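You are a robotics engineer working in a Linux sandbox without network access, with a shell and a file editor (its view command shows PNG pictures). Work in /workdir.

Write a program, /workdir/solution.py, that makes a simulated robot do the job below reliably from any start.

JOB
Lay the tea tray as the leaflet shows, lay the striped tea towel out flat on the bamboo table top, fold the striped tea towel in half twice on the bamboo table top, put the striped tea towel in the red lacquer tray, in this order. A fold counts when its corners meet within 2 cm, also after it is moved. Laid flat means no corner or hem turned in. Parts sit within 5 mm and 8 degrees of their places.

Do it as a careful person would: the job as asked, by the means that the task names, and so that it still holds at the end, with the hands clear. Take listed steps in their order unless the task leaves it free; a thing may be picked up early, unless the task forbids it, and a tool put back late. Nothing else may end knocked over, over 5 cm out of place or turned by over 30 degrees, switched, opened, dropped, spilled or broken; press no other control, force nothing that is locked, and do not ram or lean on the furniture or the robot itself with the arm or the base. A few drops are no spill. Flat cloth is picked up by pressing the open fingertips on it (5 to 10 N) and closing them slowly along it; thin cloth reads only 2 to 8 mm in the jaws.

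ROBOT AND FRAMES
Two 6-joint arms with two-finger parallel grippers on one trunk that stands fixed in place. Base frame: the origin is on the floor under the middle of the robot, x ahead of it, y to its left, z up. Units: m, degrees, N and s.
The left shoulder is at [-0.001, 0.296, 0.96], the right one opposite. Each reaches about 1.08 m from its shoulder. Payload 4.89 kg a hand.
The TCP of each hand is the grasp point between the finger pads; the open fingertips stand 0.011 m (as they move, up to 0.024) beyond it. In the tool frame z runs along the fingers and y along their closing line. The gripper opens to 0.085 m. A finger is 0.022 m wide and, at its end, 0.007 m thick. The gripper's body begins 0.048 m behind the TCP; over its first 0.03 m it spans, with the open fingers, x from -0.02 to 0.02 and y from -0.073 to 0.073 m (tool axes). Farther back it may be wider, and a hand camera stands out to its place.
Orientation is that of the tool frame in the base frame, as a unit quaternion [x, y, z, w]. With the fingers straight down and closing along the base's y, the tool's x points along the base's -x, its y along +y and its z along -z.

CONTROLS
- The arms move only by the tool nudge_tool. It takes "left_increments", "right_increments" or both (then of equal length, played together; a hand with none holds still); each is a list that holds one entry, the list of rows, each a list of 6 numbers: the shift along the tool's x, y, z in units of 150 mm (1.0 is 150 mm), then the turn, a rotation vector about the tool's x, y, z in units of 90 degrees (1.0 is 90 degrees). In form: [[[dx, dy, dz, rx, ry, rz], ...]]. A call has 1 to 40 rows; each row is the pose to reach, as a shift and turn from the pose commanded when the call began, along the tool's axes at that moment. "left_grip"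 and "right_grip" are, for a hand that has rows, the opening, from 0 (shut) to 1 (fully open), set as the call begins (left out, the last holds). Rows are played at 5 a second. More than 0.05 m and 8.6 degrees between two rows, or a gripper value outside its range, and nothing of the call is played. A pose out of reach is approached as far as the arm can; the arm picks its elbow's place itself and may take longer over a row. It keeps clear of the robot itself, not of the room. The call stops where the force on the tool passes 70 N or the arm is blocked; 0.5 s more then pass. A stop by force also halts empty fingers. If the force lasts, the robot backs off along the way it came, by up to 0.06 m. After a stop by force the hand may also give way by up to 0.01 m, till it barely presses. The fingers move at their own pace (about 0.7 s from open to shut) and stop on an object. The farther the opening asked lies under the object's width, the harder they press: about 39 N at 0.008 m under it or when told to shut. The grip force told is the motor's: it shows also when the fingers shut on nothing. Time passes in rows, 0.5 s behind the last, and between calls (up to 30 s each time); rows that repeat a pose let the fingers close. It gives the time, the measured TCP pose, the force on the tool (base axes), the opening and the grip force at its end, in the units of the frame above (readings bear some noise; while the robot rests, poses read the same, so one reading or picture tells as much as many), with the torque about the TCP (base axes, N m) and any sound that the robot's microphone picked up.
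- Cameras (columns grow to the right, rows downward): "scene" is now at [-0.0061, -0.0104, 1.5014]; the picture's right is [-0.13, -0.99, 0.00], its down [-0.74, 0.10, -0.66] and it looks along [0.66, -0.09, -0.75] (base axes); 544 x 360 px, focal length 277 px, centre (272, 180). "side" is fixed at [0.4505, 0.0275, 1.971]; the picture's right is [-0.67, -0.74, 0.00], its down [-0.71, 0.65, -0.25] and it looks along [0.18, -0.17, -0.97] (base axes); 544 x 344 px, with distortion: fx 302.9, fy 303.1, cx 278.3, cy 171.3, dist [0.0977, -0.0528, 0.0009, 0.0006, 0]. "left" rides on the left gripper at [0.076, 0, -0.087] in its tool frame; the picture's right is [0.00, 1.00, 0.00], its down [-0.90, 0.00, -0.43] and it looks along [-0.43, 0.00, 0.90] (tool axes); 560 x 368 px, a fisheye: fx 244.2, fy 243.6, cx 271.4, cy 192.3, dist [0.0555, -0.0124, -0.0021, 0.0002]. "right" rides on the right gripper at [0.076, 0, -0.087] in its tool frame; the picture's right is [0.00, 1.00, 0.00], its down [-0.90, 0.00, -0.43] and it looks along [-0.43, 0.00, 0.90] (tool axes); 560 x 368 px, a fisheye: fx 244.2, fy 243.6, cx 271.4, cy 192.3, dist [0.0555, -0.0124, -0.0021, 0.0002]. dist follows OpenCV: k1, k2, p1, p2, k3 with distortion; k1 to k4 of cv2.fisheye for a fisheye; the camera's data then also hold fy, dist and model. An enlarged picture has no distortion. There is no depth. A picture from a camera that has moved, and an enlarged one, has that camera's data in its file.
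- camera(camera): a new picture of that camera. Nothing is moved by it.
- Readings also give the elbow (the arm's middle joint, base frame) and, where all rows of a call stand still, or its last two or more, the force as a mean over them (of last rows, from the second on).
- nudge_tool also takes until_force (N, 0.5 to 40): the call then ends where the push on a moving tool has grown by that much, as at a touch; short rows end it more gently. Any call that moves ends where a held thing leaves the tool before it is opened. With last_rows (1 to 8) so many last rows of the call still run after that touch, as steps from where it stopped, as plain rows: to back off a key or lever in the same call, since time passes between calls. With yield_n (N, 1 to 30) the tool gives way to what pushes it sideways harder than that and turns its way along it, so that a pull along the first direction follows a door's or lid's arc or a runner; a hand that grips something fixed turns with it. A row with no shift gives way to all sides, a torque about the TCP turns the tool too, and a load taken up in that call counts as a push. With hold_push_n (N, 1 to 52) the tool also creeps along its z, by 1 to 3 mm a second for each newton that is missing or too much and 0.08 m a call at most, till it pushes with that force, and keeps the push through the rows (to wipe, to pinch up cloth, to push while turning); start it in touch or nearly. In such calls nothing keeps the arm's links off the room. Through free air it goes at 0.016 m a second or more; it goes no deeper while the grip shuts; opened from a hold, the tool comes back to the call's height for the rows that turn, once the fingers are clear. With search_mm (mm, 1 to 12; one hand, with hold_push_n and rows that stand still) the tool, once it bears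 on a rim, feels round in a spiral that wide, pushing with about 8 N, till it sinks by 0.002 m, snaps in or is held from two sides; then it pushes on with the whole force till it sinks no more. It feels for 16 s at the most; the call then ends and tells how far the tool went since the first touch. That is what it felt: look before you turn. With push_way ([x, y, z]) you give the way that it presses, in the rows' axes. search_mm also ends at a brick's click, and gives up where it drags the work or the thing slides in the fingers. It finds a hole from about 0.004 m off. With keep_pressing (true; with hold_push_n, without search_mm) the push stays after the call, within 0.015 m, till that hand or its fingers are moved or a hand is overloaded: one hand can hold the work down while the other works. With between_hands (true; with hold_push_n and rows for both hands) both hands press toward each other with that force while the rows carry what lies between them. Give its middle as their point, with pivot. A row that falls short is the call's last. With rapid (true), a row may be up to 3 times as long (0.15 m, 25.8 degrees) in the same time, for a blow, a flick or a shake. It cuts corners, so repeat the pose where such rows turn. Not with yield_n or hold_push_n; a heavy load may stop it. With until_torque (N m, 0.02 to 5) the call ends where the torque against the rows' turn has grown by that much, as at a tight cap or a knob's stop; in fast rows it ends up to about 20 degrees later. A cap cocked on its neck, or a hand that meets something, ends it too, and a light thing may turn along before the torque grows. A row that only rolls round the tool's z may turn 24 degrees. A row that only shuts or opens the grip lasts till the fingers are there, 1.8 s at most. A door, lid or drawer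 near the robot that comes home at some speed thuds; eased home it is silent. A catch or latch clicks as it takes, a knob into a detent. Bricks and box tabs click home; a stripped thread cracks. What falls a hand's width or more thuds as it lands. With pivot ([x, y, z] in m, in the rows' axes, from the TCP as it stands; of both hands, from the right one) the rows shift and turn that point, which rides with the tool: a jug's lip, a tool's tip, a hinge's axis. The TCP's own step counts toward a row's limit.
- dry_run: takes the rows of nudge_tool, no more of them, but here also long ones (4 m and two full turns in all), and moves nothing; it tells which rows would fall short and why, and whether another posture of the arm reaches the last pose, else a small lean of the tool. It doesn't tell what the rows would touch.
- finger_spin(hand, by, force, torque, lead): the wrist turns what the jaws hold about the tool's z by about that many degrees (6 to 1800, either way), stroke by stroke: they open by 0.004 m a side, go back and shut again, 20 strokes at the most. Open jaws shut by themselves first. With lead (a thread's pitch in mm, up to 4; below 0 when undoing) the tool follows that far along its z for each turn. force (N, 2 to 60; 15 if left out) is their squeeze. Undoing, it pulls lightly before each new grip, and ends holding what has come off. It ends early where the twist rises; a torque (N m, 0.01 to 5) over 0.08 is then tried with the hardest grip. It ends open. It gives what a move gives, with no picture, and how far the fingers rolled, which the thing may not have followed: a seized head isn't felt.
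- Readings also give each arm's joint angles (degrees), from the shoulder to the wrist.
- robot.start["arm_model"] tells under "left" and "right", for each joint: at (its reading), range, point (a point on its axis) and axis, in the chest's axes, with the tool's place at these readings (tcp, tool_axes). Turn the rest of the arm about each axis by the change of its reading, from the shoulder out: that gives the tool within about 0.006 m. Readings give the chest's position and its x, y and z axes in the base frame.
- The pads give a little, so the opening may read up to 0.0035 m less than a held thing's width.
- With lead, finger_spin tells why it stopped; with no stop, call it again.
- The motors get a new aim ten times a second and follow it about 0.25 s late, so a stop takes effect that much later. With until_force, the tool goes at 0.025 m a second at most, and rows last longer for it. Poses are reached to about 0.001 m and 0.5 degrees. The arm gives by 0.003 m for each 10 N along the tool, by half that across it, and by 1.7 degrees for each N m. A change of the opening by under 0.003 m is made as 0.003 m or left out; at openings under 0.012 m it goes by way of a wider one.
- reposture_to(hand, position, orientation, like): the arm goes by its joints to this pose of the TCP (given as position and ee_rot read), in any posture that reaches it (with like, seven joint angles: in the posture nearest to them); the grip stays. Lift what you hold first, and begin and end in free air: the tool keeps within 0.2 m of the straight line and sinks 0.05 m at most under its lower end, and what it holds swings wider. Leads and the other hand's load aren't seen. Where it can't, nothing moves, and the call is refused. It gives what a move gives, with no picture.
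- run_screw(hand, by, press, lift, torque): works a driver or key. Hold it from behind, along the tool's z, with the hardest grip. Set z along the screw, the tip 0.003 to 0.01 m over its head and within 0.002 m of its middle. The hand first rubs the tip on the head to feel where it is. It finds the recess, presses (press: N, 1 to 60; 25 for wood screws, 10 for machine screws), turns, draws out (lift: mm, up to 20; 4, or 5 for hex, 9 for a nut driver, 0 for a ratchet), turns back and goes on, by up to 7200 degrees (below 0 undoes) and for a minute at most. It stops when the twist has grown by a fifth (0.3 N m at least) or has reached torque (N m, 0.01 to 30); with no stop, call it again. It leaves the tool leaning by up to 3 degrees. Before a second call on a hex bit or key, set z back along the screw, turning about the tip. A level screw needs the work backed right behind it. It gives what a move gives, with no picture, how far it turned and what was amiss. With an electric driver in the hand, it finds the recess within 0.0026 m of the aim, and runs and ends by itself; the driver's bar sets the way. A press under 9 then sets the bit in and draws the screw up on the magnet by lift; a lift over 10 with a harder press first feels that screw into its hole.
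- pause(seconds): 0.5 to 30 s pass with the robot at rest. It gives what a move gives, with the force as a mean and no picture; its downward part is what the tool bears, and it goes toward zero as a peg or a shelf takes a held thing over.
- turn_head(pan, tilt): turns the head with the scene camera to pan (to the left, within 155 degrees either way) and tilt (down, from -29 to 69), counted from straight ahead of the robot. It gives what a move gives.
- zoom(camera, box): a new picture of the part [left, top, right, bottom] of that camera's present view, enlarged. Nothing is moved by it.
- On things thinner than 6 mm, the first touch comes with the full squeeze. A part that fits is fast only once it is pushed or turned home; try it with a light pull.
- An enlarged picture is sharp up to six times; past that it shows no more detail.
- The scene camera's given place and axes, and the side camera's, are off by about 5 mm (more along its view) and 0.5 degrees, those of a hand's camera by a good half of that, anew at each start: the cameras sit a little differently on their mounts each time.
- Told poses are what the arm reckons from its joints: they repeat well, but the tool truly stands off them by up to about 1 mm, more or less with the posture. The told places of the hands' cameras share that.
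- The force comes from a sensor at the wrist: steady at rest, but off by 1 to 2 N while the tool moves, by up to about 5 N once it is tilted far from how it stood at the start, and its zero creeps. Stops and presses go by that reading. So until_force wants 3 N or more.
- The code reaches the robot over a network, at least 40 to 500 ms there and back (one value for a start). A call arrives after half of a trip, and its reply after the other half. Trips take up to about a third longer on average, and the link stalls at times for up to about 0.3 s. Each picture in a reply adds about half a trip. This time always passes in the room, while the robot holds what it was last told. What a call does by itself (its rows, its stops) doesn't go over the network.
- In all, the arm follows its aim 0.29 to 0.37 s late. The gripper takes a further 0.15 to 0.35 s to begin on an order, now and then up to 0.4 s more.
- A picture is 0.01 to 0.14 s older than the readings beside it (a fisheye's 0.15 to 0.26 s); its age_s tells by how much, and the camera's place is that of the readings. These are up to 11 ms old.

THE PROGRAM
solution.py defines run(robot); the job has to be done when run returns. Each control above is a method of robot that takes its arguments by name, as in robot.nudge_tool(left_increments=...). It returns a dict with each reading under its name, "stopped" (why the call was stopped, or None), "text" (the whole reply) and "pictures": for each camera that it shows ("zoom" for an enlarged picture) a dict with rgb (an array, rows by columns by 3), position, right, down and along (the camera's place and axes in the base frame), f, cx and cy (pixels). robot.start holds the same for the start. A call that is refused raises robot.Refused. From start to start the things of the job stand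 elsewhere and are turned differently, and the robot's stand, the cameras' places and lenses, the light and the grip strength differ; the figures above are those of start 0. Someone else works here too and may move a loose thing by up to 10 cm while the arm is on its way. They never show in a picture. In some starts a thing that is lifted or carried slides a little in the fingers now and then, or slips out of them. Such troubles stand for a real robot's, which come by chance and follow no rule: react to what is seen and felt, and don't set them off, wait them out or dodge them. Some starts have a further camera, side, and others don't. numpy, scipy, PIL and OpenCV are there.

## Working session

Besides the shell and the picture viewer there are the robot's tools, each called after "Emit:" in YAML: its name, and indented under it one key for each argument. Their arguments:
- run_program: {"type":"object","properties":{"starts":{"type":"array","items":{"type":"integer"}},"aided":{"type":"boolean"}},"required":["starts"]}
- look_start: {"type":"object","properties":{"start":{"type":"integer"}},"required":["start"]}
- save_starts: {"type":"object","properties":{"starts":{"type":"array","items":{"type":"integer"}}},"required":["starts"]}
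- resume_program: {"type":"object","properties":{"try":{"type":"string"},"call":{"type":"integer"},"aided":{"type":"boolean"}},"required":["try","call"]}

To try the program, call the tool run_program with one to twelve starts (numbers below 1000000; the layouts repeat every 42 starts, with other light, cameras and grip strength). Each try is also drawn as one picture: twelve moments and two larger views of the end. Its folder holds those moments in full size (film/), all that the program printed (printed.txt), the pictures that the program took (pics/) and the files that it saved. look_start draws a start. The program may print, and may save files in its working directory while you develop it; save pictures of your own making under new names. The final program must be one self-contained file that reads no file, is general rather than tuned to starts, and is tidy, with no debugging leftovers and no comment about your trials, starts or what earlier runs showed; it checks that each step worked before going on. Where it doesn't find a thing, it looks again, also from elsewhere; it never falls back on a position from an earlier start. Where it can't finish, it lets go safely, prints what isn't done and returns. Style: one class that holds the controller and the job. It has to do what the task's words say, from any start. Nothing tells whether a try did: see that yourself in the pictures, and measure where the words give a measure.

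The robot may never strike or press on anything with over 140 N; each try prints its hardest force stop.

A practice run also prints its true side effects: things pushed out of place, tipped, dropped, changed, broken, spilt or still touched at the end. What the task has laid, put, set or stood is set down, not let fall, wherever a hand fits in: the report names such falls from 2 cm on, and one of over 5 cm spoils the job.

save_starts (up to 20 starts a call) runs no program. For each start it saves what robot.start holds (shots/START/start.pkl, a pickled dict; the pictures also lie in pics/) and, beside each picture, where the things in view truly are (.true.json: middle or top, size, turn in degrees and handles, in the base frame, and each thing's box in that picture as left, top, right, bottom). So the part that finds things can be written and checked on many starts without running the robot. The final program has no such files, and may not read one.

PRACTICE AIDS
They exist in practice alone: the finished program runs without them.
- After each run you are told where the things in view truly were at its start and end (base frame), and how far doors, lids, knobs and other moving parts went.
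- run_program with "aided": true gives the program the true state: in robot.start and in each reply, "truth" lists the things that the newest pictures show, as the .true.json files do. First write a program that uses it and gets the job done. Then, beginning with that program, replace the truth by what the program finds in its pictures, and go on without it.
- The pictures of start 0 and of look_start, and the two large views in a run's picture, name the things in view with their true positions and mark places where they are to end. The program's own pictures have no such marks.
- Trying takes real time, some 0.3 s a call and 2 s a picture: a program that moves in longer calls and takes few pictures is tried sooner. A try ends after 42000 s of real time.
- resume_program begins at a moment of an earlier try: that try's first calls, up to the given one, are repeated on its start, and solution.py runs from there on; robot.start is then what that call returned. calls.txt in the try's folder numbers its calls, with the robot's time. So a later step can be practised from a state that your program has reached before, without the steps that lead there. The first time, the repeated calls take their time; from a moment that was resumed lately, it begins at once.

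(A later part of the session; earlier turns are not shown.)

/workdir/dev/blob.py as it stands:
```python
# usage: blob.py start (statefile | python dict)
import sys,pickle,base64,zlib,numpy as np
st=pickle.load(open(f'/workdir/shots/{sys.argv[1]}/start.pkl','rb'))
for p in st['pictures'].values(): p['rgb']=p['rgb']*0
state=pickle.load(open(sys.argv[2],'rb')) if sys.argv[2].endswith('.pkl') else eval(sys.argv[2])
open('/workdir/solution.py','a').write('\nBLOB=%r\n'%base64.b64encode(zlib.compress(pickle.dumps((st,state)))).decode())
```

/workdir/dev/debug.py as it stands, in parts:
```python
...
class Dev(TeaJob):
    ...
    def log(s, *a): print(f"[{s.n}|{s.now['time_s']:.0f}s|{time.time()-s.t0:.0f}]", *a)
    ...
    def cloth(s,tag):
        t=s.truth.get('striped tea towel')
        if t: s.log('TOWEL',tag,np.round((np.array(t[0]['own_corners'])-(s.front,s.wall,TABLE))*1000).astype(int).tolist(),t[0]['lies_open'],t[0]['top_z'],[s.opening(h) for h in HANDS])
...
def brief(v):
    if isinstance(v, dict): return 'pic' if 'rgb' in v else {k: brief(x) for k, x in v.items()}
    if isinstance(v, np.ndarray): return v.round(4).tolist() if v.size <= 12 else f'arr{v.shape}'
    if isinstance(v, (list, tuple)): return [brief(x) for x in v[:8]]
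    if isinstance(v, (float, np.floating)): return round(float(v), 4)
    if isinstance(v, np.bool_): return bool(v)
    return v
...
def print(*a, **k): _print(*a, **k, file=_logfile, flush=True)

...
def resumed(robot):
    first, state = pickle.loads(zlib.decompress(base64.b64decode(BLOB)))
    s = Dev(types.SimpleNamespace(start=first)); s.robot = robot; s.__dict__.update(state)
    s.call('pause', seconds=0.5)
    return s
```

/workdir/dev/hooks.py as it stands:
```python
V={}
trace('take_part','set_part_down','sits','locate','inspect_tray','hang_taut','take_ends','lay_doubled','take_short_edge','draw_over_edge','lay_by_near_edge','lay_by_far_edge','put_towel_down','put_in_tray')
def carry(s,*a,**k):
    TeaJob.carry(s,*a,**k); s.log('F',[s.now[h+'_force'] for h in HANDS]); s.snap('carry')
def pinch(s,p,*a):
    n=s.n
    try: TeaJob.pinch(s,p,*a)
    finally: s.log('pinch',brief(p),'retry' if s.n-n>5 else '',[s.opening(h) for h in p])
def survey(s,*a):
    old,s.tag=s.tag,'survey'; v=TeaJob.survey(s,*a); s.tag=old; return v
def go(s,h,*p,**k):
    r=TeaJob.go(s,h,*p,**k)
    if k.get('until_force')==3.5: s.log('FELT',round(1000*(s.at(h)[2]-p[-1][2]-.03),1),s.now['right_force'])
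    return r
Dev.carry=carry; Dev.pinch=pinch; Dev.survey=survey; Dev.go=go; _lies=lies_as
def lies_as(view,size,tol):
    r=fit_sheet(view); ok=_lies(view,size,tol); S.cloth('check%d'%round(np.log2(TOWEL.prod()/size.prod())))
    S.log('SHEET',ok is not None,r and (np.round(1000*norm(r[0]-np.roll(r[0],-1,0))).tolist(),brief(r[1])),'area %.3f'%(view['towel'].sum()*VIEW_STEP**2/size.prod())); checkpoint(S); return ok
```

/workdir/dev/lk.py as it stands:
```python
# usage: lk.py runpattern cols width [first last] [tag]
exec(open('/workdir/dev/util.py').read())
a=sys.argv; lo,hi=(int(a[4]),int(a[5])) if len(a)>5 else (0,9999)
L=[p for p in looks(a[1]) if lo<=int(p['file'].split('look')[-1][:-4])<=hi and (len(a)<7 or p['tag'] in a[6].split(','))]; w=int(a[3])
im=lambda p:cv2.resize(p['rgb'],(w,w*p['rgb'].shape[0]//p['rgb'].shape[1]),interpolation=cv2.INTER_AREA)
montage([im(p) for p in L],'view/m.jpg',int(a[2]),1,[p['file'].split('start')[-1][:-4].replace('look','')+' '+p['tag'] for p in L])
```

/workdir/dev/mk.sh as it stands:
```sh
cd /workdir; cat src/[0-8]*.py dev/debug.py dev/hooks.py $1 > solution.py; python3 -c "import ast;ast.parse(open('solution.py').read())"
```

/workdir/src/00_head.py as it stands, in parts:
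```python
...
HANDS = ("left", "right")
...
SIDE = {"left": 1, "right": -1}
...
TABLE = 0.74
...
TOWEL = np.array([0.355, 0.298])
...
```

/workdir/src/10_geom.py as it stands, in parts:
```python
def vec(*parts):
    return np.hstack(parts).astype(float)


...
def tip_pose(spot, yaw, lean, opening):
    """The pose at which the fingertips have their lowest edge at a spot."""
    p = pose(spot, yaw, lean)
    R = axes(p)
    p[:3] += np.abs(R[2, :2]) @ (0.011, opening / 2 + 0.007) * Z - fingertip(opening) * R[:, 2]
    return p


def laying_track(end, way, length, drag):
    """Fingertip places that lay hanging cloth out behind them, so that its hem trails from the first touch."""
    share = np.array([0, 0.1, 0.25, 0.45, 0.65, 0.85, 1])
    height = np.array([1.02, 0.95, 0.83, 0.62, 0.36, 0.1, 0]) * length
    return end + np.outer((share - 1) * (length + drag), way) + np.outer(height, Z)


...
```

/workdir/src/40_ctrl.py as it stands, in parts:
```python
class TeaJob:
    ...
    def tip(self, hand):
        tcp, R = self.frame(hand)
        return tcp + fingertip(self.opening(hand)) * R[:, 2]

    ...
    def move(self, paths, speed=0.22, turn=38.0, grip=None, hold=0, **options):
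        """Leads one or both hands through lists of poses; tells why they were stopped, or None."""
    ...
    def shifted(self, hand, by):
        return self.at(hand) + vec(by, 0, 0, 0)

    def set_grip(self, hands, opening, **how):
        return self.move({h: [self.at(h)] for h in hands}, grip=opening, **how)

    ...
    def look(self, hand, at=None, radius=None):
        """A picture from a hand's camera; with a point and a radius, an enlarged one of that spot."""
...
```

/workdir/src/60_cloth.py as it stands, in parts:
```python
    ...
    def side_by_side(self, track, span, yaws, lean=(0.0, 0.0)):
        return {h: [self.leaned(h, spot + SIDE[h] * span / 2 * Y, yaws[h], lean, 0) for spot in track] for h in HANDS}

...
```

View /workdir/view/m.jpg

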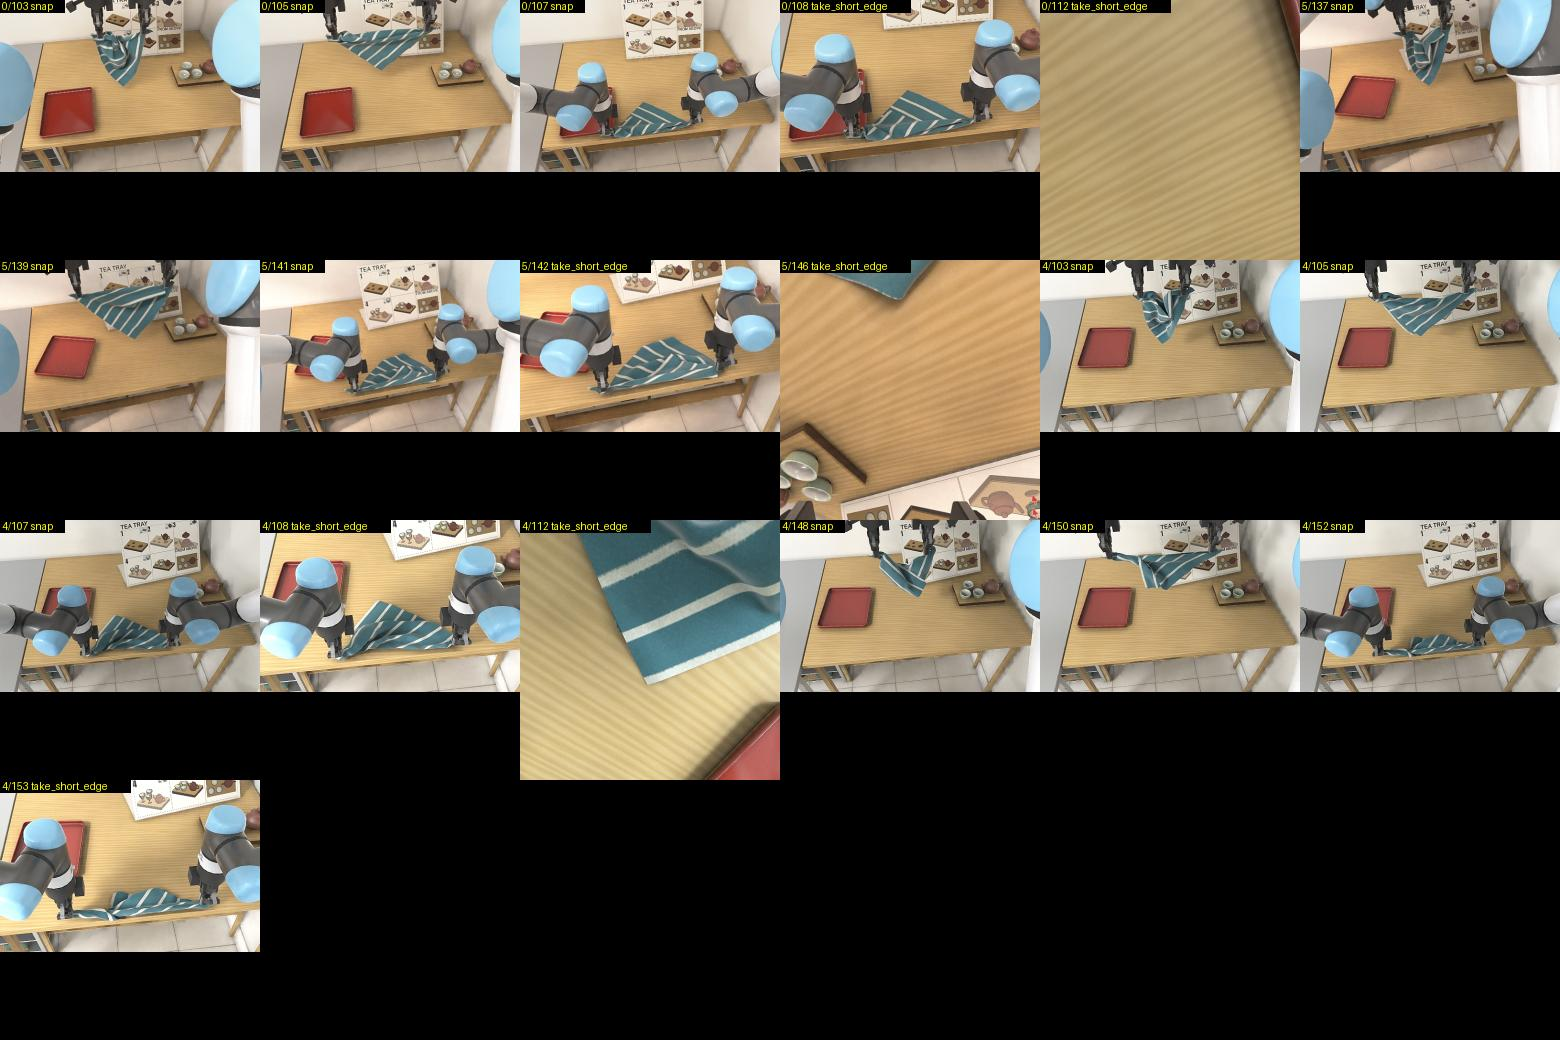

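```bash
cd /workdir && sed -n 139,158p runs/013_start3/calls.txt | paste - - - -; grep -E "^\[1(4|5)[0-9]\|" runs/013_start3/log.txt | grep -v SHORT | cut -c1-200; cat > dev/e10.py <<'E'
def peek(s,tag,hands=('right',)):
    s.tag=tag
    for h in hands: s.look(h,s.tip(h),.07)
    s.cloth(tag); s.log([brief(s.tip(h)-(s.front,s.wall,TABLE)) for h in HANDS],[s.now[h+'_force'] for h in HANDS])
def stroke(s,by,n=3,speed=.04): s.move({h:[s.shifted(h,by)] for h in HANDS},speed=speed,hold=2,hold_push_n=n)
def run(robot):
    global S
    s=S=resumed(robot)
    try:
        peek(s,'held')
        s.set_grip(HANDS,None,hold=3,hold_push_n=3); peek(s,'press')
        s.set_grip(HANDS,.03,hold=3,hold_push_n=3); peek(s,'open30')
        s.set_grip(HANDS,.075,hold=3,hold_push_n=3); peek(s,'open75')
        stroke(s,.022*X); peek(s,'in')
        stroke(s,-.03*X); peek(s,'out1')
        stroke(s,-.03*X); peek(s,'out2')
        s.move({h: [s.shifted(h, 0.06 * Z)] for h in HANDS}, speed=0.1); peek(s,'up')
        lies_as(s.survey(),TOWEL,.012)
    except Exception: print(traceback.format_exc())
E
sh dev/mk.sh dev/e10.py; python3 dev/blob.py 3 runs/013_start3/state139.pkl
```

```text
139 321.4 s zoom	140 327.3 s nudge_tool	141 329.0 s nudge_tool	142 330.9 s nudge_tool
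143 337.8 s nudge_tool	144 341.6 s nudge_tool	145 341.8 s zoom	146 344.7 s nudge_tool
147 344.9 s zoom	148 348.2 s nudge_tool	149 348.5 s zoom	150 353.2 s nudge_tool
151 353.4 s zoom	152 355.3 s nudge_tool	153 357.6 s nudge_tool	154 359.3 s nudge_tool
155 361.2 s nudge_tool	156 365.3 s nudge_tool	157 369.3 s nudge_tool	158 369.5 s zoom
[143|338s|1321] pinch {'left': [0.5231, -0.016, 0.7649, -102.9381, -0.0, -0.0], 'right': [0.4368, -0.2554, 0.7649, 78.1825, 0.0, 0.0]}  [0.0027, 0.0027]
[144|342s|1368] F [[0.1, -0.7, -0.3], [-0.3, -0.4, -0.2]]
[145|342s|1372] TOWEL carry [[228, 614, 45], [247, 589, 356], [245, 324, 345], [240, 322, 48]] 0.11 1.114 [0.0027, 0.0027]
[146|345s|1406] F [[0.3, -3.2, -0.8], [-0.3, 1.7, -0.2]]
[147|345s|1409] TOWEL carry [[258, 612, 48], [248, 601, 359], [245, 314, 348], [248, 323, 48]] 0.05 1.115 [0.0027, 0.0027]
[147|345s|1409] hang_taut [[0.633, -0.1768, 1.1], 0.268, {'left': -90.0, 'right': 90.0}] -> 0.2583
[148|348s|1445] F [[-0.6, -0.6, -0.1], [-0.7, -0.3, 0.2]]
[149|348s|1448] TOWEL carry [[426, 617, 38], [411, 598, 346], [406, 315, 334], [421, 327, 33]] 0.07 1.102 [0.0027, 0.0027]
[150|353s|1502] F [[0.8, -1.5, 0.1], [0.3, -0.4, 0.5]]
[151|353s|1505] TOWEL carry [[381, 617, 5], [68, 598, 1], [80, 318, 1], [384, 324, 1]] 0.91 0.759 [0.0027, 0.0027]
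[155|361s|1579] lay_by_near_edge [{'left': [[0.4979, 0.0083], [-0.2239, -0.9746], [0.9746, -0.2239], 1.6509], 'right': [[0.4038, -0.2669], [0.2048, 0.9788], [0.9788, -0.2048], 0.3087]}] -> None
[158|369s|1598] TOWEL check0 [[375, 613, 5], [64, 602, 1], [72, 317, 1], [373, 321, 1]] 0.91 0.749 [0.046, 0.0853]
[158|369s|1598] SHEET False ([326.0, 292.0, 323.0, 299.0], 0.0039) area 0.917
[158|369s|1598] CHECKPOINT 158 
```

```bash
cd /workdir && cat >> dev/hooks.py <<'E'
def peek(s,tag,hands=('right',),r=.07):
    old,s.tag=s.tag,tag
    for h in hands: s.look(h,s.tip(h),r)
    s.tag=old; s.cloth(tag); s.log('   tips',[np.round(1000*(s.tip(h)-(s.front,s.wall,TABLE))).tolist() for h in HANDS],[s.now[h+'_force'] for h in HANDS])
def stroke(s,by,n=3,speed=.04,hands=HANDS): s.move({h:[s.shifted(h,by)] for h in hands},speed=speed,hold=2,hold_push_n=n)
E
cat > dev/e10.py <<'E'
def run(robot):
    global S
    s=S=resumed(robot)
    try:
        yaws={'left':-90,'right':90}; span=s.tip('left')[1]-s.tip('right')[1]
        end=vec(s.front+.07,s.lane,TABLE+.02)
        track=laying_track(end,-X,.30,.04)
        s.carry(s.side_by_side(track,span,yaws),speed=.15); peek(s,'held')
        P=lambda dx,z,o:{h:[tip_pose(vec(end[0]+dx,end[1]+SIDE[h]*span/2,TABLE+z),yaws[h],(-25,0),o)] for h in HANDS}
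        s.move(P(0,.018,0),hold=1); peek(s,'lean')
        s.move(P(0,.012,.02),grip=.02,hold=4); peek(s,'open')
        s.move(P(0,.003,.02),speed=.03); s.set_grip(HANDS,None,hold=3,hold_push_n=3); peek(s,'press')
        stroke(s,.025*X); peek(s,'in1')
        stroke(s,.025*X); peek(s,'in2')
        stroke(s,-.03*X); peek(s,'out1')
        stroke(s,-.035*X); peek(s,'out2')
        s.move({h: [s.shifted(h, 0.06 * Z)] for h in HANDS}, speed=0.1); peek(s,'up')
        lies_as(s.survey(),TOWEL,.012)
    except Exception: print(traceback.format_exc())
E
sh dev/mk.sh dev/e10.py; python3 dev/blob.py 3 runs/013_start3/state139.pkl
```

```text
(no output)
```

Emit:
resume_program:
  try: "013_start3"
  call: 149
  aided: true

```text
start 3: the program ran to its end; ended at 386 s after 24 calls; force stops 0; side effects: none; picture: runs/014_start3/film.png
truly, at the start (base frame, m): clay teapot middle [0.504, -0.56, 0.767], turned -89.0 degrees; teapot lid middle [0.438, -0.346, 0.754], turned 131.0 degrees; small tea cup middle [0.512, -0.445, 0.756], turned 67.0 degrees; small tea cup middle [0.432, -0.44, 0.756], turned -9.0 degrees; small tea cup middle [0.501, -0.226, 0.756], turned 33.0 degrees; striped tea towel middle [0.705, -0.121, 0.763], its own corners [[0.72, -0.003, 0.741], [0.67, -0.123, 0.741], [0.677, -0.247, 0.741], [0.837, -0.104, 0.741]], 26% lying open; towel tray top [0.545, 0.129, 0.744], turned -88.0 degrees; red lacquer tray middle [0.545, 0.129, 0.749], turned -88.0 degrees
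truly, at the end (base frame, m): clay teapot middle [0.685, -0.545, 0.785], turned -90.0 degrees; teapot lid middle [0.684, -0.545, 0.82], turned 131.0 degrees; small tea cup middle [0.71, -0.437, 0.774], turned 66.0 degrees; small tea cup middle [0.65, -0.467, 0.774], turned -11.0 degrees; small tea cup middle [0.652, -0.406, 0.774], turned 32.0 degrees; striped tea towel middle [0.582, -0.174, 0.742], its own corners [[0.759, -0.025, 0.743], [0.422, -0.042, 0.747], [0.419, -0.321, 0.744], [0.759, -0.317, 0.741]], 97% lying open; bamboo table top top [0.734, -0.17, 0.74], turned -90.0 degrees; towel tray top [0.545, 0.129, 0.744], turned -88.0 degrees; red lacquer tray middle [0.545, 0.129, 0.749], turned -88.0 degrees
```

```bash
cd /workdir; cat > dev/last.sh <<'E'
cd /workdir; d=$(ls -d runs/* | tail -1); grep -v -E "SHORT|CHECKPOINT| -> |\] F \[" $d/log.txt | cut -c1-170 | tail -${3:-60}; python3 dev/lk.py $(basename $d) ${1:-6} ${2:-250}
E
sh dev/last.sh
```

```text
[142|354s|51] TOWEL carry [[380, 617, 3], [67, 599, 20], [65, 316, 9], [383, 325, 1]] 0.87 0.775 [0.0027, 0.0027]
[143|354s|55] TOWEL held [[380, 617, 3], [67, 599, 20], [65, 316, 9], [383, 325, 1]] 0.87 0.775 [0.0027, 0.0027]
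[143|354s|55]    tips [[70.0, 593.0, 20.0], [70.0, 333.0, 20.0]] [[0.4, -1.3, -0.1], [0.1, -0.4, 0.4]]
[145|357s|79] TOWEL lean [[378, 617, 3], [68, 598, 21], [57, 315, 18], [382, 325, 1]] 0.89 0.774 [0.0027, 0.0027]
[145|357s|79]    tips [[70.0, 591.0, 21.0], [70.0, 332.0, 21.0]] [[-0.2, -1.9, -0.2], [-0.1, -0.4, 0.3]]
[147|360s|95] TOWEL open [[378, 617, 3], [55, 597, 15], [50, 319, 1], [382, 325, 1]] 0.9 0.769 [0.0196, 0.0196]
[147|360s|95]    tips [[70.0, 591.0, 19.0], [71.0, 332.0, 19.0]] [[0.1, -1.9, 0.3], [0.2, 0.3, 1.1]]
[150|363s|119] TOWEL press [[378, 617, 3], [54, 596, 12], [44, 321, 1], [382, 325, 1]] 0.91 0.766 [0.0196, 0.0196]
[150|363s|119]    tips [[69.0, 592.0, 7.0], [69.0, 333.0, 8.0]] [[1.1, -1.7, 1.2], [0.3, 0.0, 1.0]]
[152|366s|137] TOWEL in1 [[378, 617, 3], [77, 599, 7], [64, 315, 4], [382, 325, 1]] 0.89 0.76 [0.0204, 0.0204]
[152|366s|137]    tips [[91.0, 592.0, 1.0], [92.0, 333.0, 3.0]] [[0.4, -1.4, 2.4], [-0.8, -0.4, 3.1]]
[154|369s|158] TOWEL in2 [[378, 617, 4], [100, 598, 5], [87, 314, 5], [382, 325, 1]] 0.83 0.761 [0.0212, 0.0208]
[154|369s|158]    tips [[113.0, 592.0, -1.0], [113.0, 333.0, -2.0]] [[-2.3, -1.8, 7.9], [-1.6, -0.3, 4.1]]
[156|371s|177] TOWEL out1 [[378, 617, 4], [71, 599, 11], [59, 317, 5], [382, 325, 1]] 0.9 0.756 [0.02, 0.02]
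[156|371s|177]    tips [[87.0, 592.0, 5.0], [86.0, 334.0, 4.0]] [[1.1, -1.1, 2.5], [0.0, -0.7, 2.7]]
[158|374s|195] TOWEL out2 [[376, 614, 3], [39, 597, 7], [36, 318, 4], [376, 322, 1]] 0.97 0.755 [0.0196, 0.0196]
[158|374s|195]    tips [[54.0, 592.0, 7.0], [54.0, 333.0, 8.0]] [[0.7, -1.4, 0.1], [-0.1, -0.4, 0.5]]
[160|376s|205] TOWEL up [[376, 614, 3], [39, 597, 7], [36, 318, 4], [376, 322, 1]] 0.97 0.755 [0.0196, 0.0196]
[160|376s|205]    tips [[54.0, 592.0, 67.0], [54.0, 334.0, 68.0]] [[0.2, -1.5, -0.6], [0.4, -0.7, 0.6]]
[163|385s|220] TOWEL check0 [[376, 614, 3], [39, 597, 7], [36, 318, 4], [376, 322, 1]] 0.97 0.755 [0.0196, 0.0853]
[163|385s|220] SHEET False ([339.0, 293.0, 349.0, 296.0], 0.0115) area 0.969
```

View /workdir/view/m.jpg

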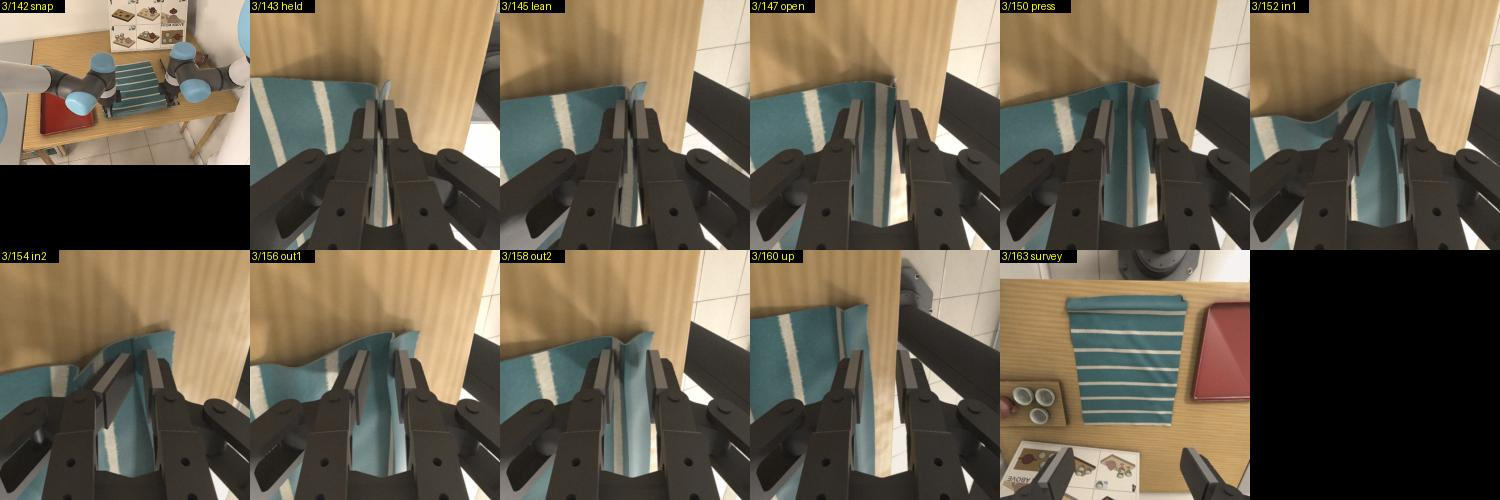

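```bash
cd /workdir; cat > dev/e10.py <<'E'
def run(robot):
    global S
    s=S=resumed(robot)
    try:
        yaws={'left':-90,'right':90}; span=s.tip('left')[1]-s.tip('right')[1]
        end=vec(s.front+.07,s.lane,TABLE+.02)
        track=laying_track(end,-X,.30,.04)
        s.move(s.side_by_side(track,span,yaws),speed=.15)
        P=lambda dx,z,o,hs=HANDS,l=0,dy=0:{h:[tip_pose(vec(end[0]+dx,end[1]+SIDE[h]*(span/2-dy),TABLE+z),yaws[h],(-l,0),o)] for h in hs}
        s.move(P(0,.018,0,l=20),hold=1)
        s.move(P(0,.012,.024,l=20),grip=.024,hold=4)
        s.move(P(0,.025,.024)); peek(s,'open',HANDS)
        R=['right'];L=['left']
        s.move(P(0,.003,.024,R),speed=.04); s.set_grip(R,None,hold=3,hold_push_n=4); peek(s,'press')
        s.set_grip(R,.046,hold=3,hold_push_n=4); peek(s,'spread')
        stroke(s,-.015*X,hands=R); peek(s,'out')
        s.move(P(0,.03,0)); s.set_grip(HANDS,0); peek(s,'up',HANDS)
        s.move(P(-.003,.003,0,L),speed=.04); s.set_grip(L,None,hold=3,hold_push_n=4); peek(s,'iron',L)
        stroke(s,-.012*X,hands=L); s.move(P(0,.04,0)); peek(s,'up',HANDS)
        lies_as(s.survey(),TOWEL,.012)
    except Exception: print(traceback.format_exc())
E
sh dev/mk.sh dev/e10.py; python3 dev/blob.py 3 runs/013_start3/state139.pkl
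```

```text
(no output)
```

Emit:
resume_program:
  try: "013_start3"
  call: 149
  aided: true

```text
start 3: the program ran to its end; ended at 390 s after 28 calls; force stops 0; side effects: none; picture: runs/015_start3/film.png
truly, at the start (base frame, m): clay teapot middle [0.504, -0.56, 0.767], turned -89.0 degrees; teapot lid middle [0.438, -0.346, 0.754], turned 131.0 degrees; small tea cup middle [0.512, -0.445, 0.756], turned 67.0 degrees; small tea cup middle [0.432, -0.44, 0.756], turned -9.0 degrees; small tea cup middle [0.501, -0.226, 0.756], turned 33.0 degrees; striped tea towel middle [0.705, -0.121, 0.763], its own corners [[0.72, -0.003, 0.741], [0.67, -0.123, 0.741], [0.677, -0.247, 0.741], [0.837, -0.104, 0.741]], 26% lying open; towel tray top [0.545, 0.129, 0.744], turned -88.0 degrees; red lacquer tray middle [0.545, 0.129, 0.749], turned -88.0 degrees
truly, at the end (base frame, m): clay teapot middle [0.685, -0.545, 0.785], turned -90.0 degrees; teapot lid middle [0.684, -0.545, 0.82], turned 131.0 degrees; small tea cup middle [0.71, -0.437, 0.774], turned 66.0 degrees; small tea cup middle [0.65, -0.467, 0.774], turned -11.0 degrees; small tea cup middle [0.652, -0.406, 0.774], turned 32.0 degrees; striped tea towel middle [0.58, -0.174, 0.743], its own corners [[0.756, -0.025, 0.743], [0.416, -0.044, 0.748], [0.426, -0.318, 0.741], [0.756, -0.318, 0.741]], 92% lying open; bamboo table top top [0.734, -0.17, 0.74], turned -90.0 degrees; towel tray top [0.545, 0.129, 0.744], turned -88.0 degrees; red lacquer tray middle [0.545, 0.129, 0.749], turned -88.0 degrees
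```

```bash
cd /workdir; sh dev/last.sh
```

```text
[146|360s|83] TOWEL open [[378, 617, 3], [56, 597, 15], [56, 318, 1], [382, 325, 1]] 0.9 0.77 [0.0236, 0.0236]
[146|360s|83]    tips [[71.0, 592.0, 25.0], [71.0, 333.0, 25.0]] [[-0.3, -0.9, -1.2], [-0.3, -0.4, 0.0]]
[149|364s|100] TOWEL press [[378, 617, 3], [56, 597, 16], [59, 317, 1], [382, 325, 1]] 0.9 0.768 [0.0236, 0.0236]
[149|364s|100]    tips [[71.0, 592.0, 25.0], [70.0, 332.0, 0.0]] [[0.0, -0.7, -1.3], [-0.1, -0.8, 3.9]]
[151|367s|114] TOWEL spread [[378, 617, 3], [55, 597, 15], [54, 317, 3], [382, 325, 1]] 0.9 0.768 [0.0236, 0.0456]
[151|367s|114]    tips [[71.0, 592.0, 25.0], [70.0, 332.0, 0.0]] [[-0.2, -0.9, -1.5], [-0.7, -0.6, 3.8]]
[153|369s|126] TOWEL out [[375, 612, 3], [54, 598, 14], [46, 320, 2], [373, 321, 1]] 0.89 0.769 [0.0236, 0.046]
[153|369s|126]    tips [[71.0, 592.0, 25.0], [55.0, 332.0, 0.0]] [[-0.3, -0.8, -1.4], [1.3, -0.7, 2.4]]
[157|373s|137] TOWEL up [[375, 612, 3], [53, 597, 13], [45, 321, 1], [374, 321, 1]] 0.9 0.769 [0.0, 0.0]
[157|373s|137]    tips [[70.0, 592.0, 29.0], [70.0, 332.0, 29.0]] [[0.3, -0.8, -0.4], [-0.6, -0.1, -0.8]]
[160|377s|157] TOWEL iron [[375, 612, 3], [45, 593, 8], [44, 322, 1], [374, 321, 1]] 0.92 0.769 [0.0, 0.0]
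[160|377s|157]    tips [[67.0, 591.0, 1.0], [70.0, 332.0, 29.0]] [[-1.3, -0.1, 5.7], [-0.5, -0.4, -0.2]]
[164|381s|181] TOWEL up [[373, 614, 3], [33, 595, 8], [43, 321, 1], [373, 321, 1]] 0.92 0.769 [0.0, 0.0]
[164|381s|181]    tips [[69.0, 593.0, 38.0], [70.0, 333.0, 40.0]] [[-0.2, -1.0, -0.2], [-0.3, -0.2, -0.5]]
[167|389s|197] TOWEL check0 [[373, 614, 3], [33, 595, 8], [43, 321, 1], [373, 321, 1]] 0.92 0.769 [0.0, 0.0853]
[167|389s|197] SHEET False ([316.0, 296.0, 350.0, 297.0], 0.0131) area 0.940
```

View /workdir/view/m.jpg

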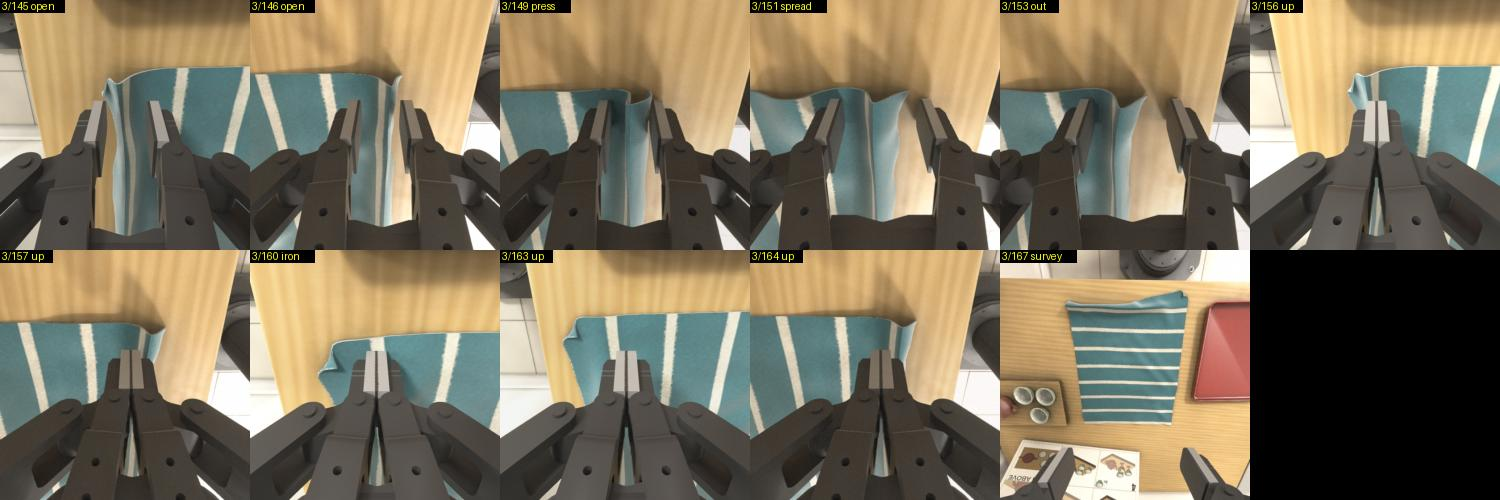

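```bash
cd /workdir && wc -l src/*.py && ls dev runs
```

```text
   51 src/00_head.py
  127 src/10_geom.py
  143 src/20_vision.py
  200 src/25_teavision.py
  135 src/30_clothvision.py
  166 src/40_ctrl.py
  296 src/50_tea.py
  285 src/60_cloth.py
 1403 total
dev:
arm.py
base.py
blob.py
cl0.py
debug.py
e1.py
e10.py
e2.py
e3.py
e4.py
e5.py
e6.py
e7.py
e8.py
e9.py
ed.py
hooks.py
last.sh
lk.py
lk2.py
mk.sh
montage.py
old_cloth_012.py
st2.txt
sum.py
sv.py
sv2.py
t1.py
t10.py
t11.py
t12.py
t13.py
t14.py
t15.py
t16.py
t17.py
t18.py
t19.py
t2.py
t20.py
t21.py
t22.py
t3.py
t4.py
t5.py
t6.py
t7.py
t8.py
t9.py
util.py

runs:
003_start2
004_start2
005_start2
006_start10
006_start27
006_start5
007_start2
007_start27
007_start5
008_start2
009_start2
010_start2
011_start2
012_start0
012_start1
012_start13
012_start17
012_start21
012_start24
012_start5
012_start8
013_start0
013_start1
013_start13
013_start17
013_start21
013_start3
013_start4
013_start5
013_start6
013_start7
013_start8
013_start9
014_start3
015_start3
```

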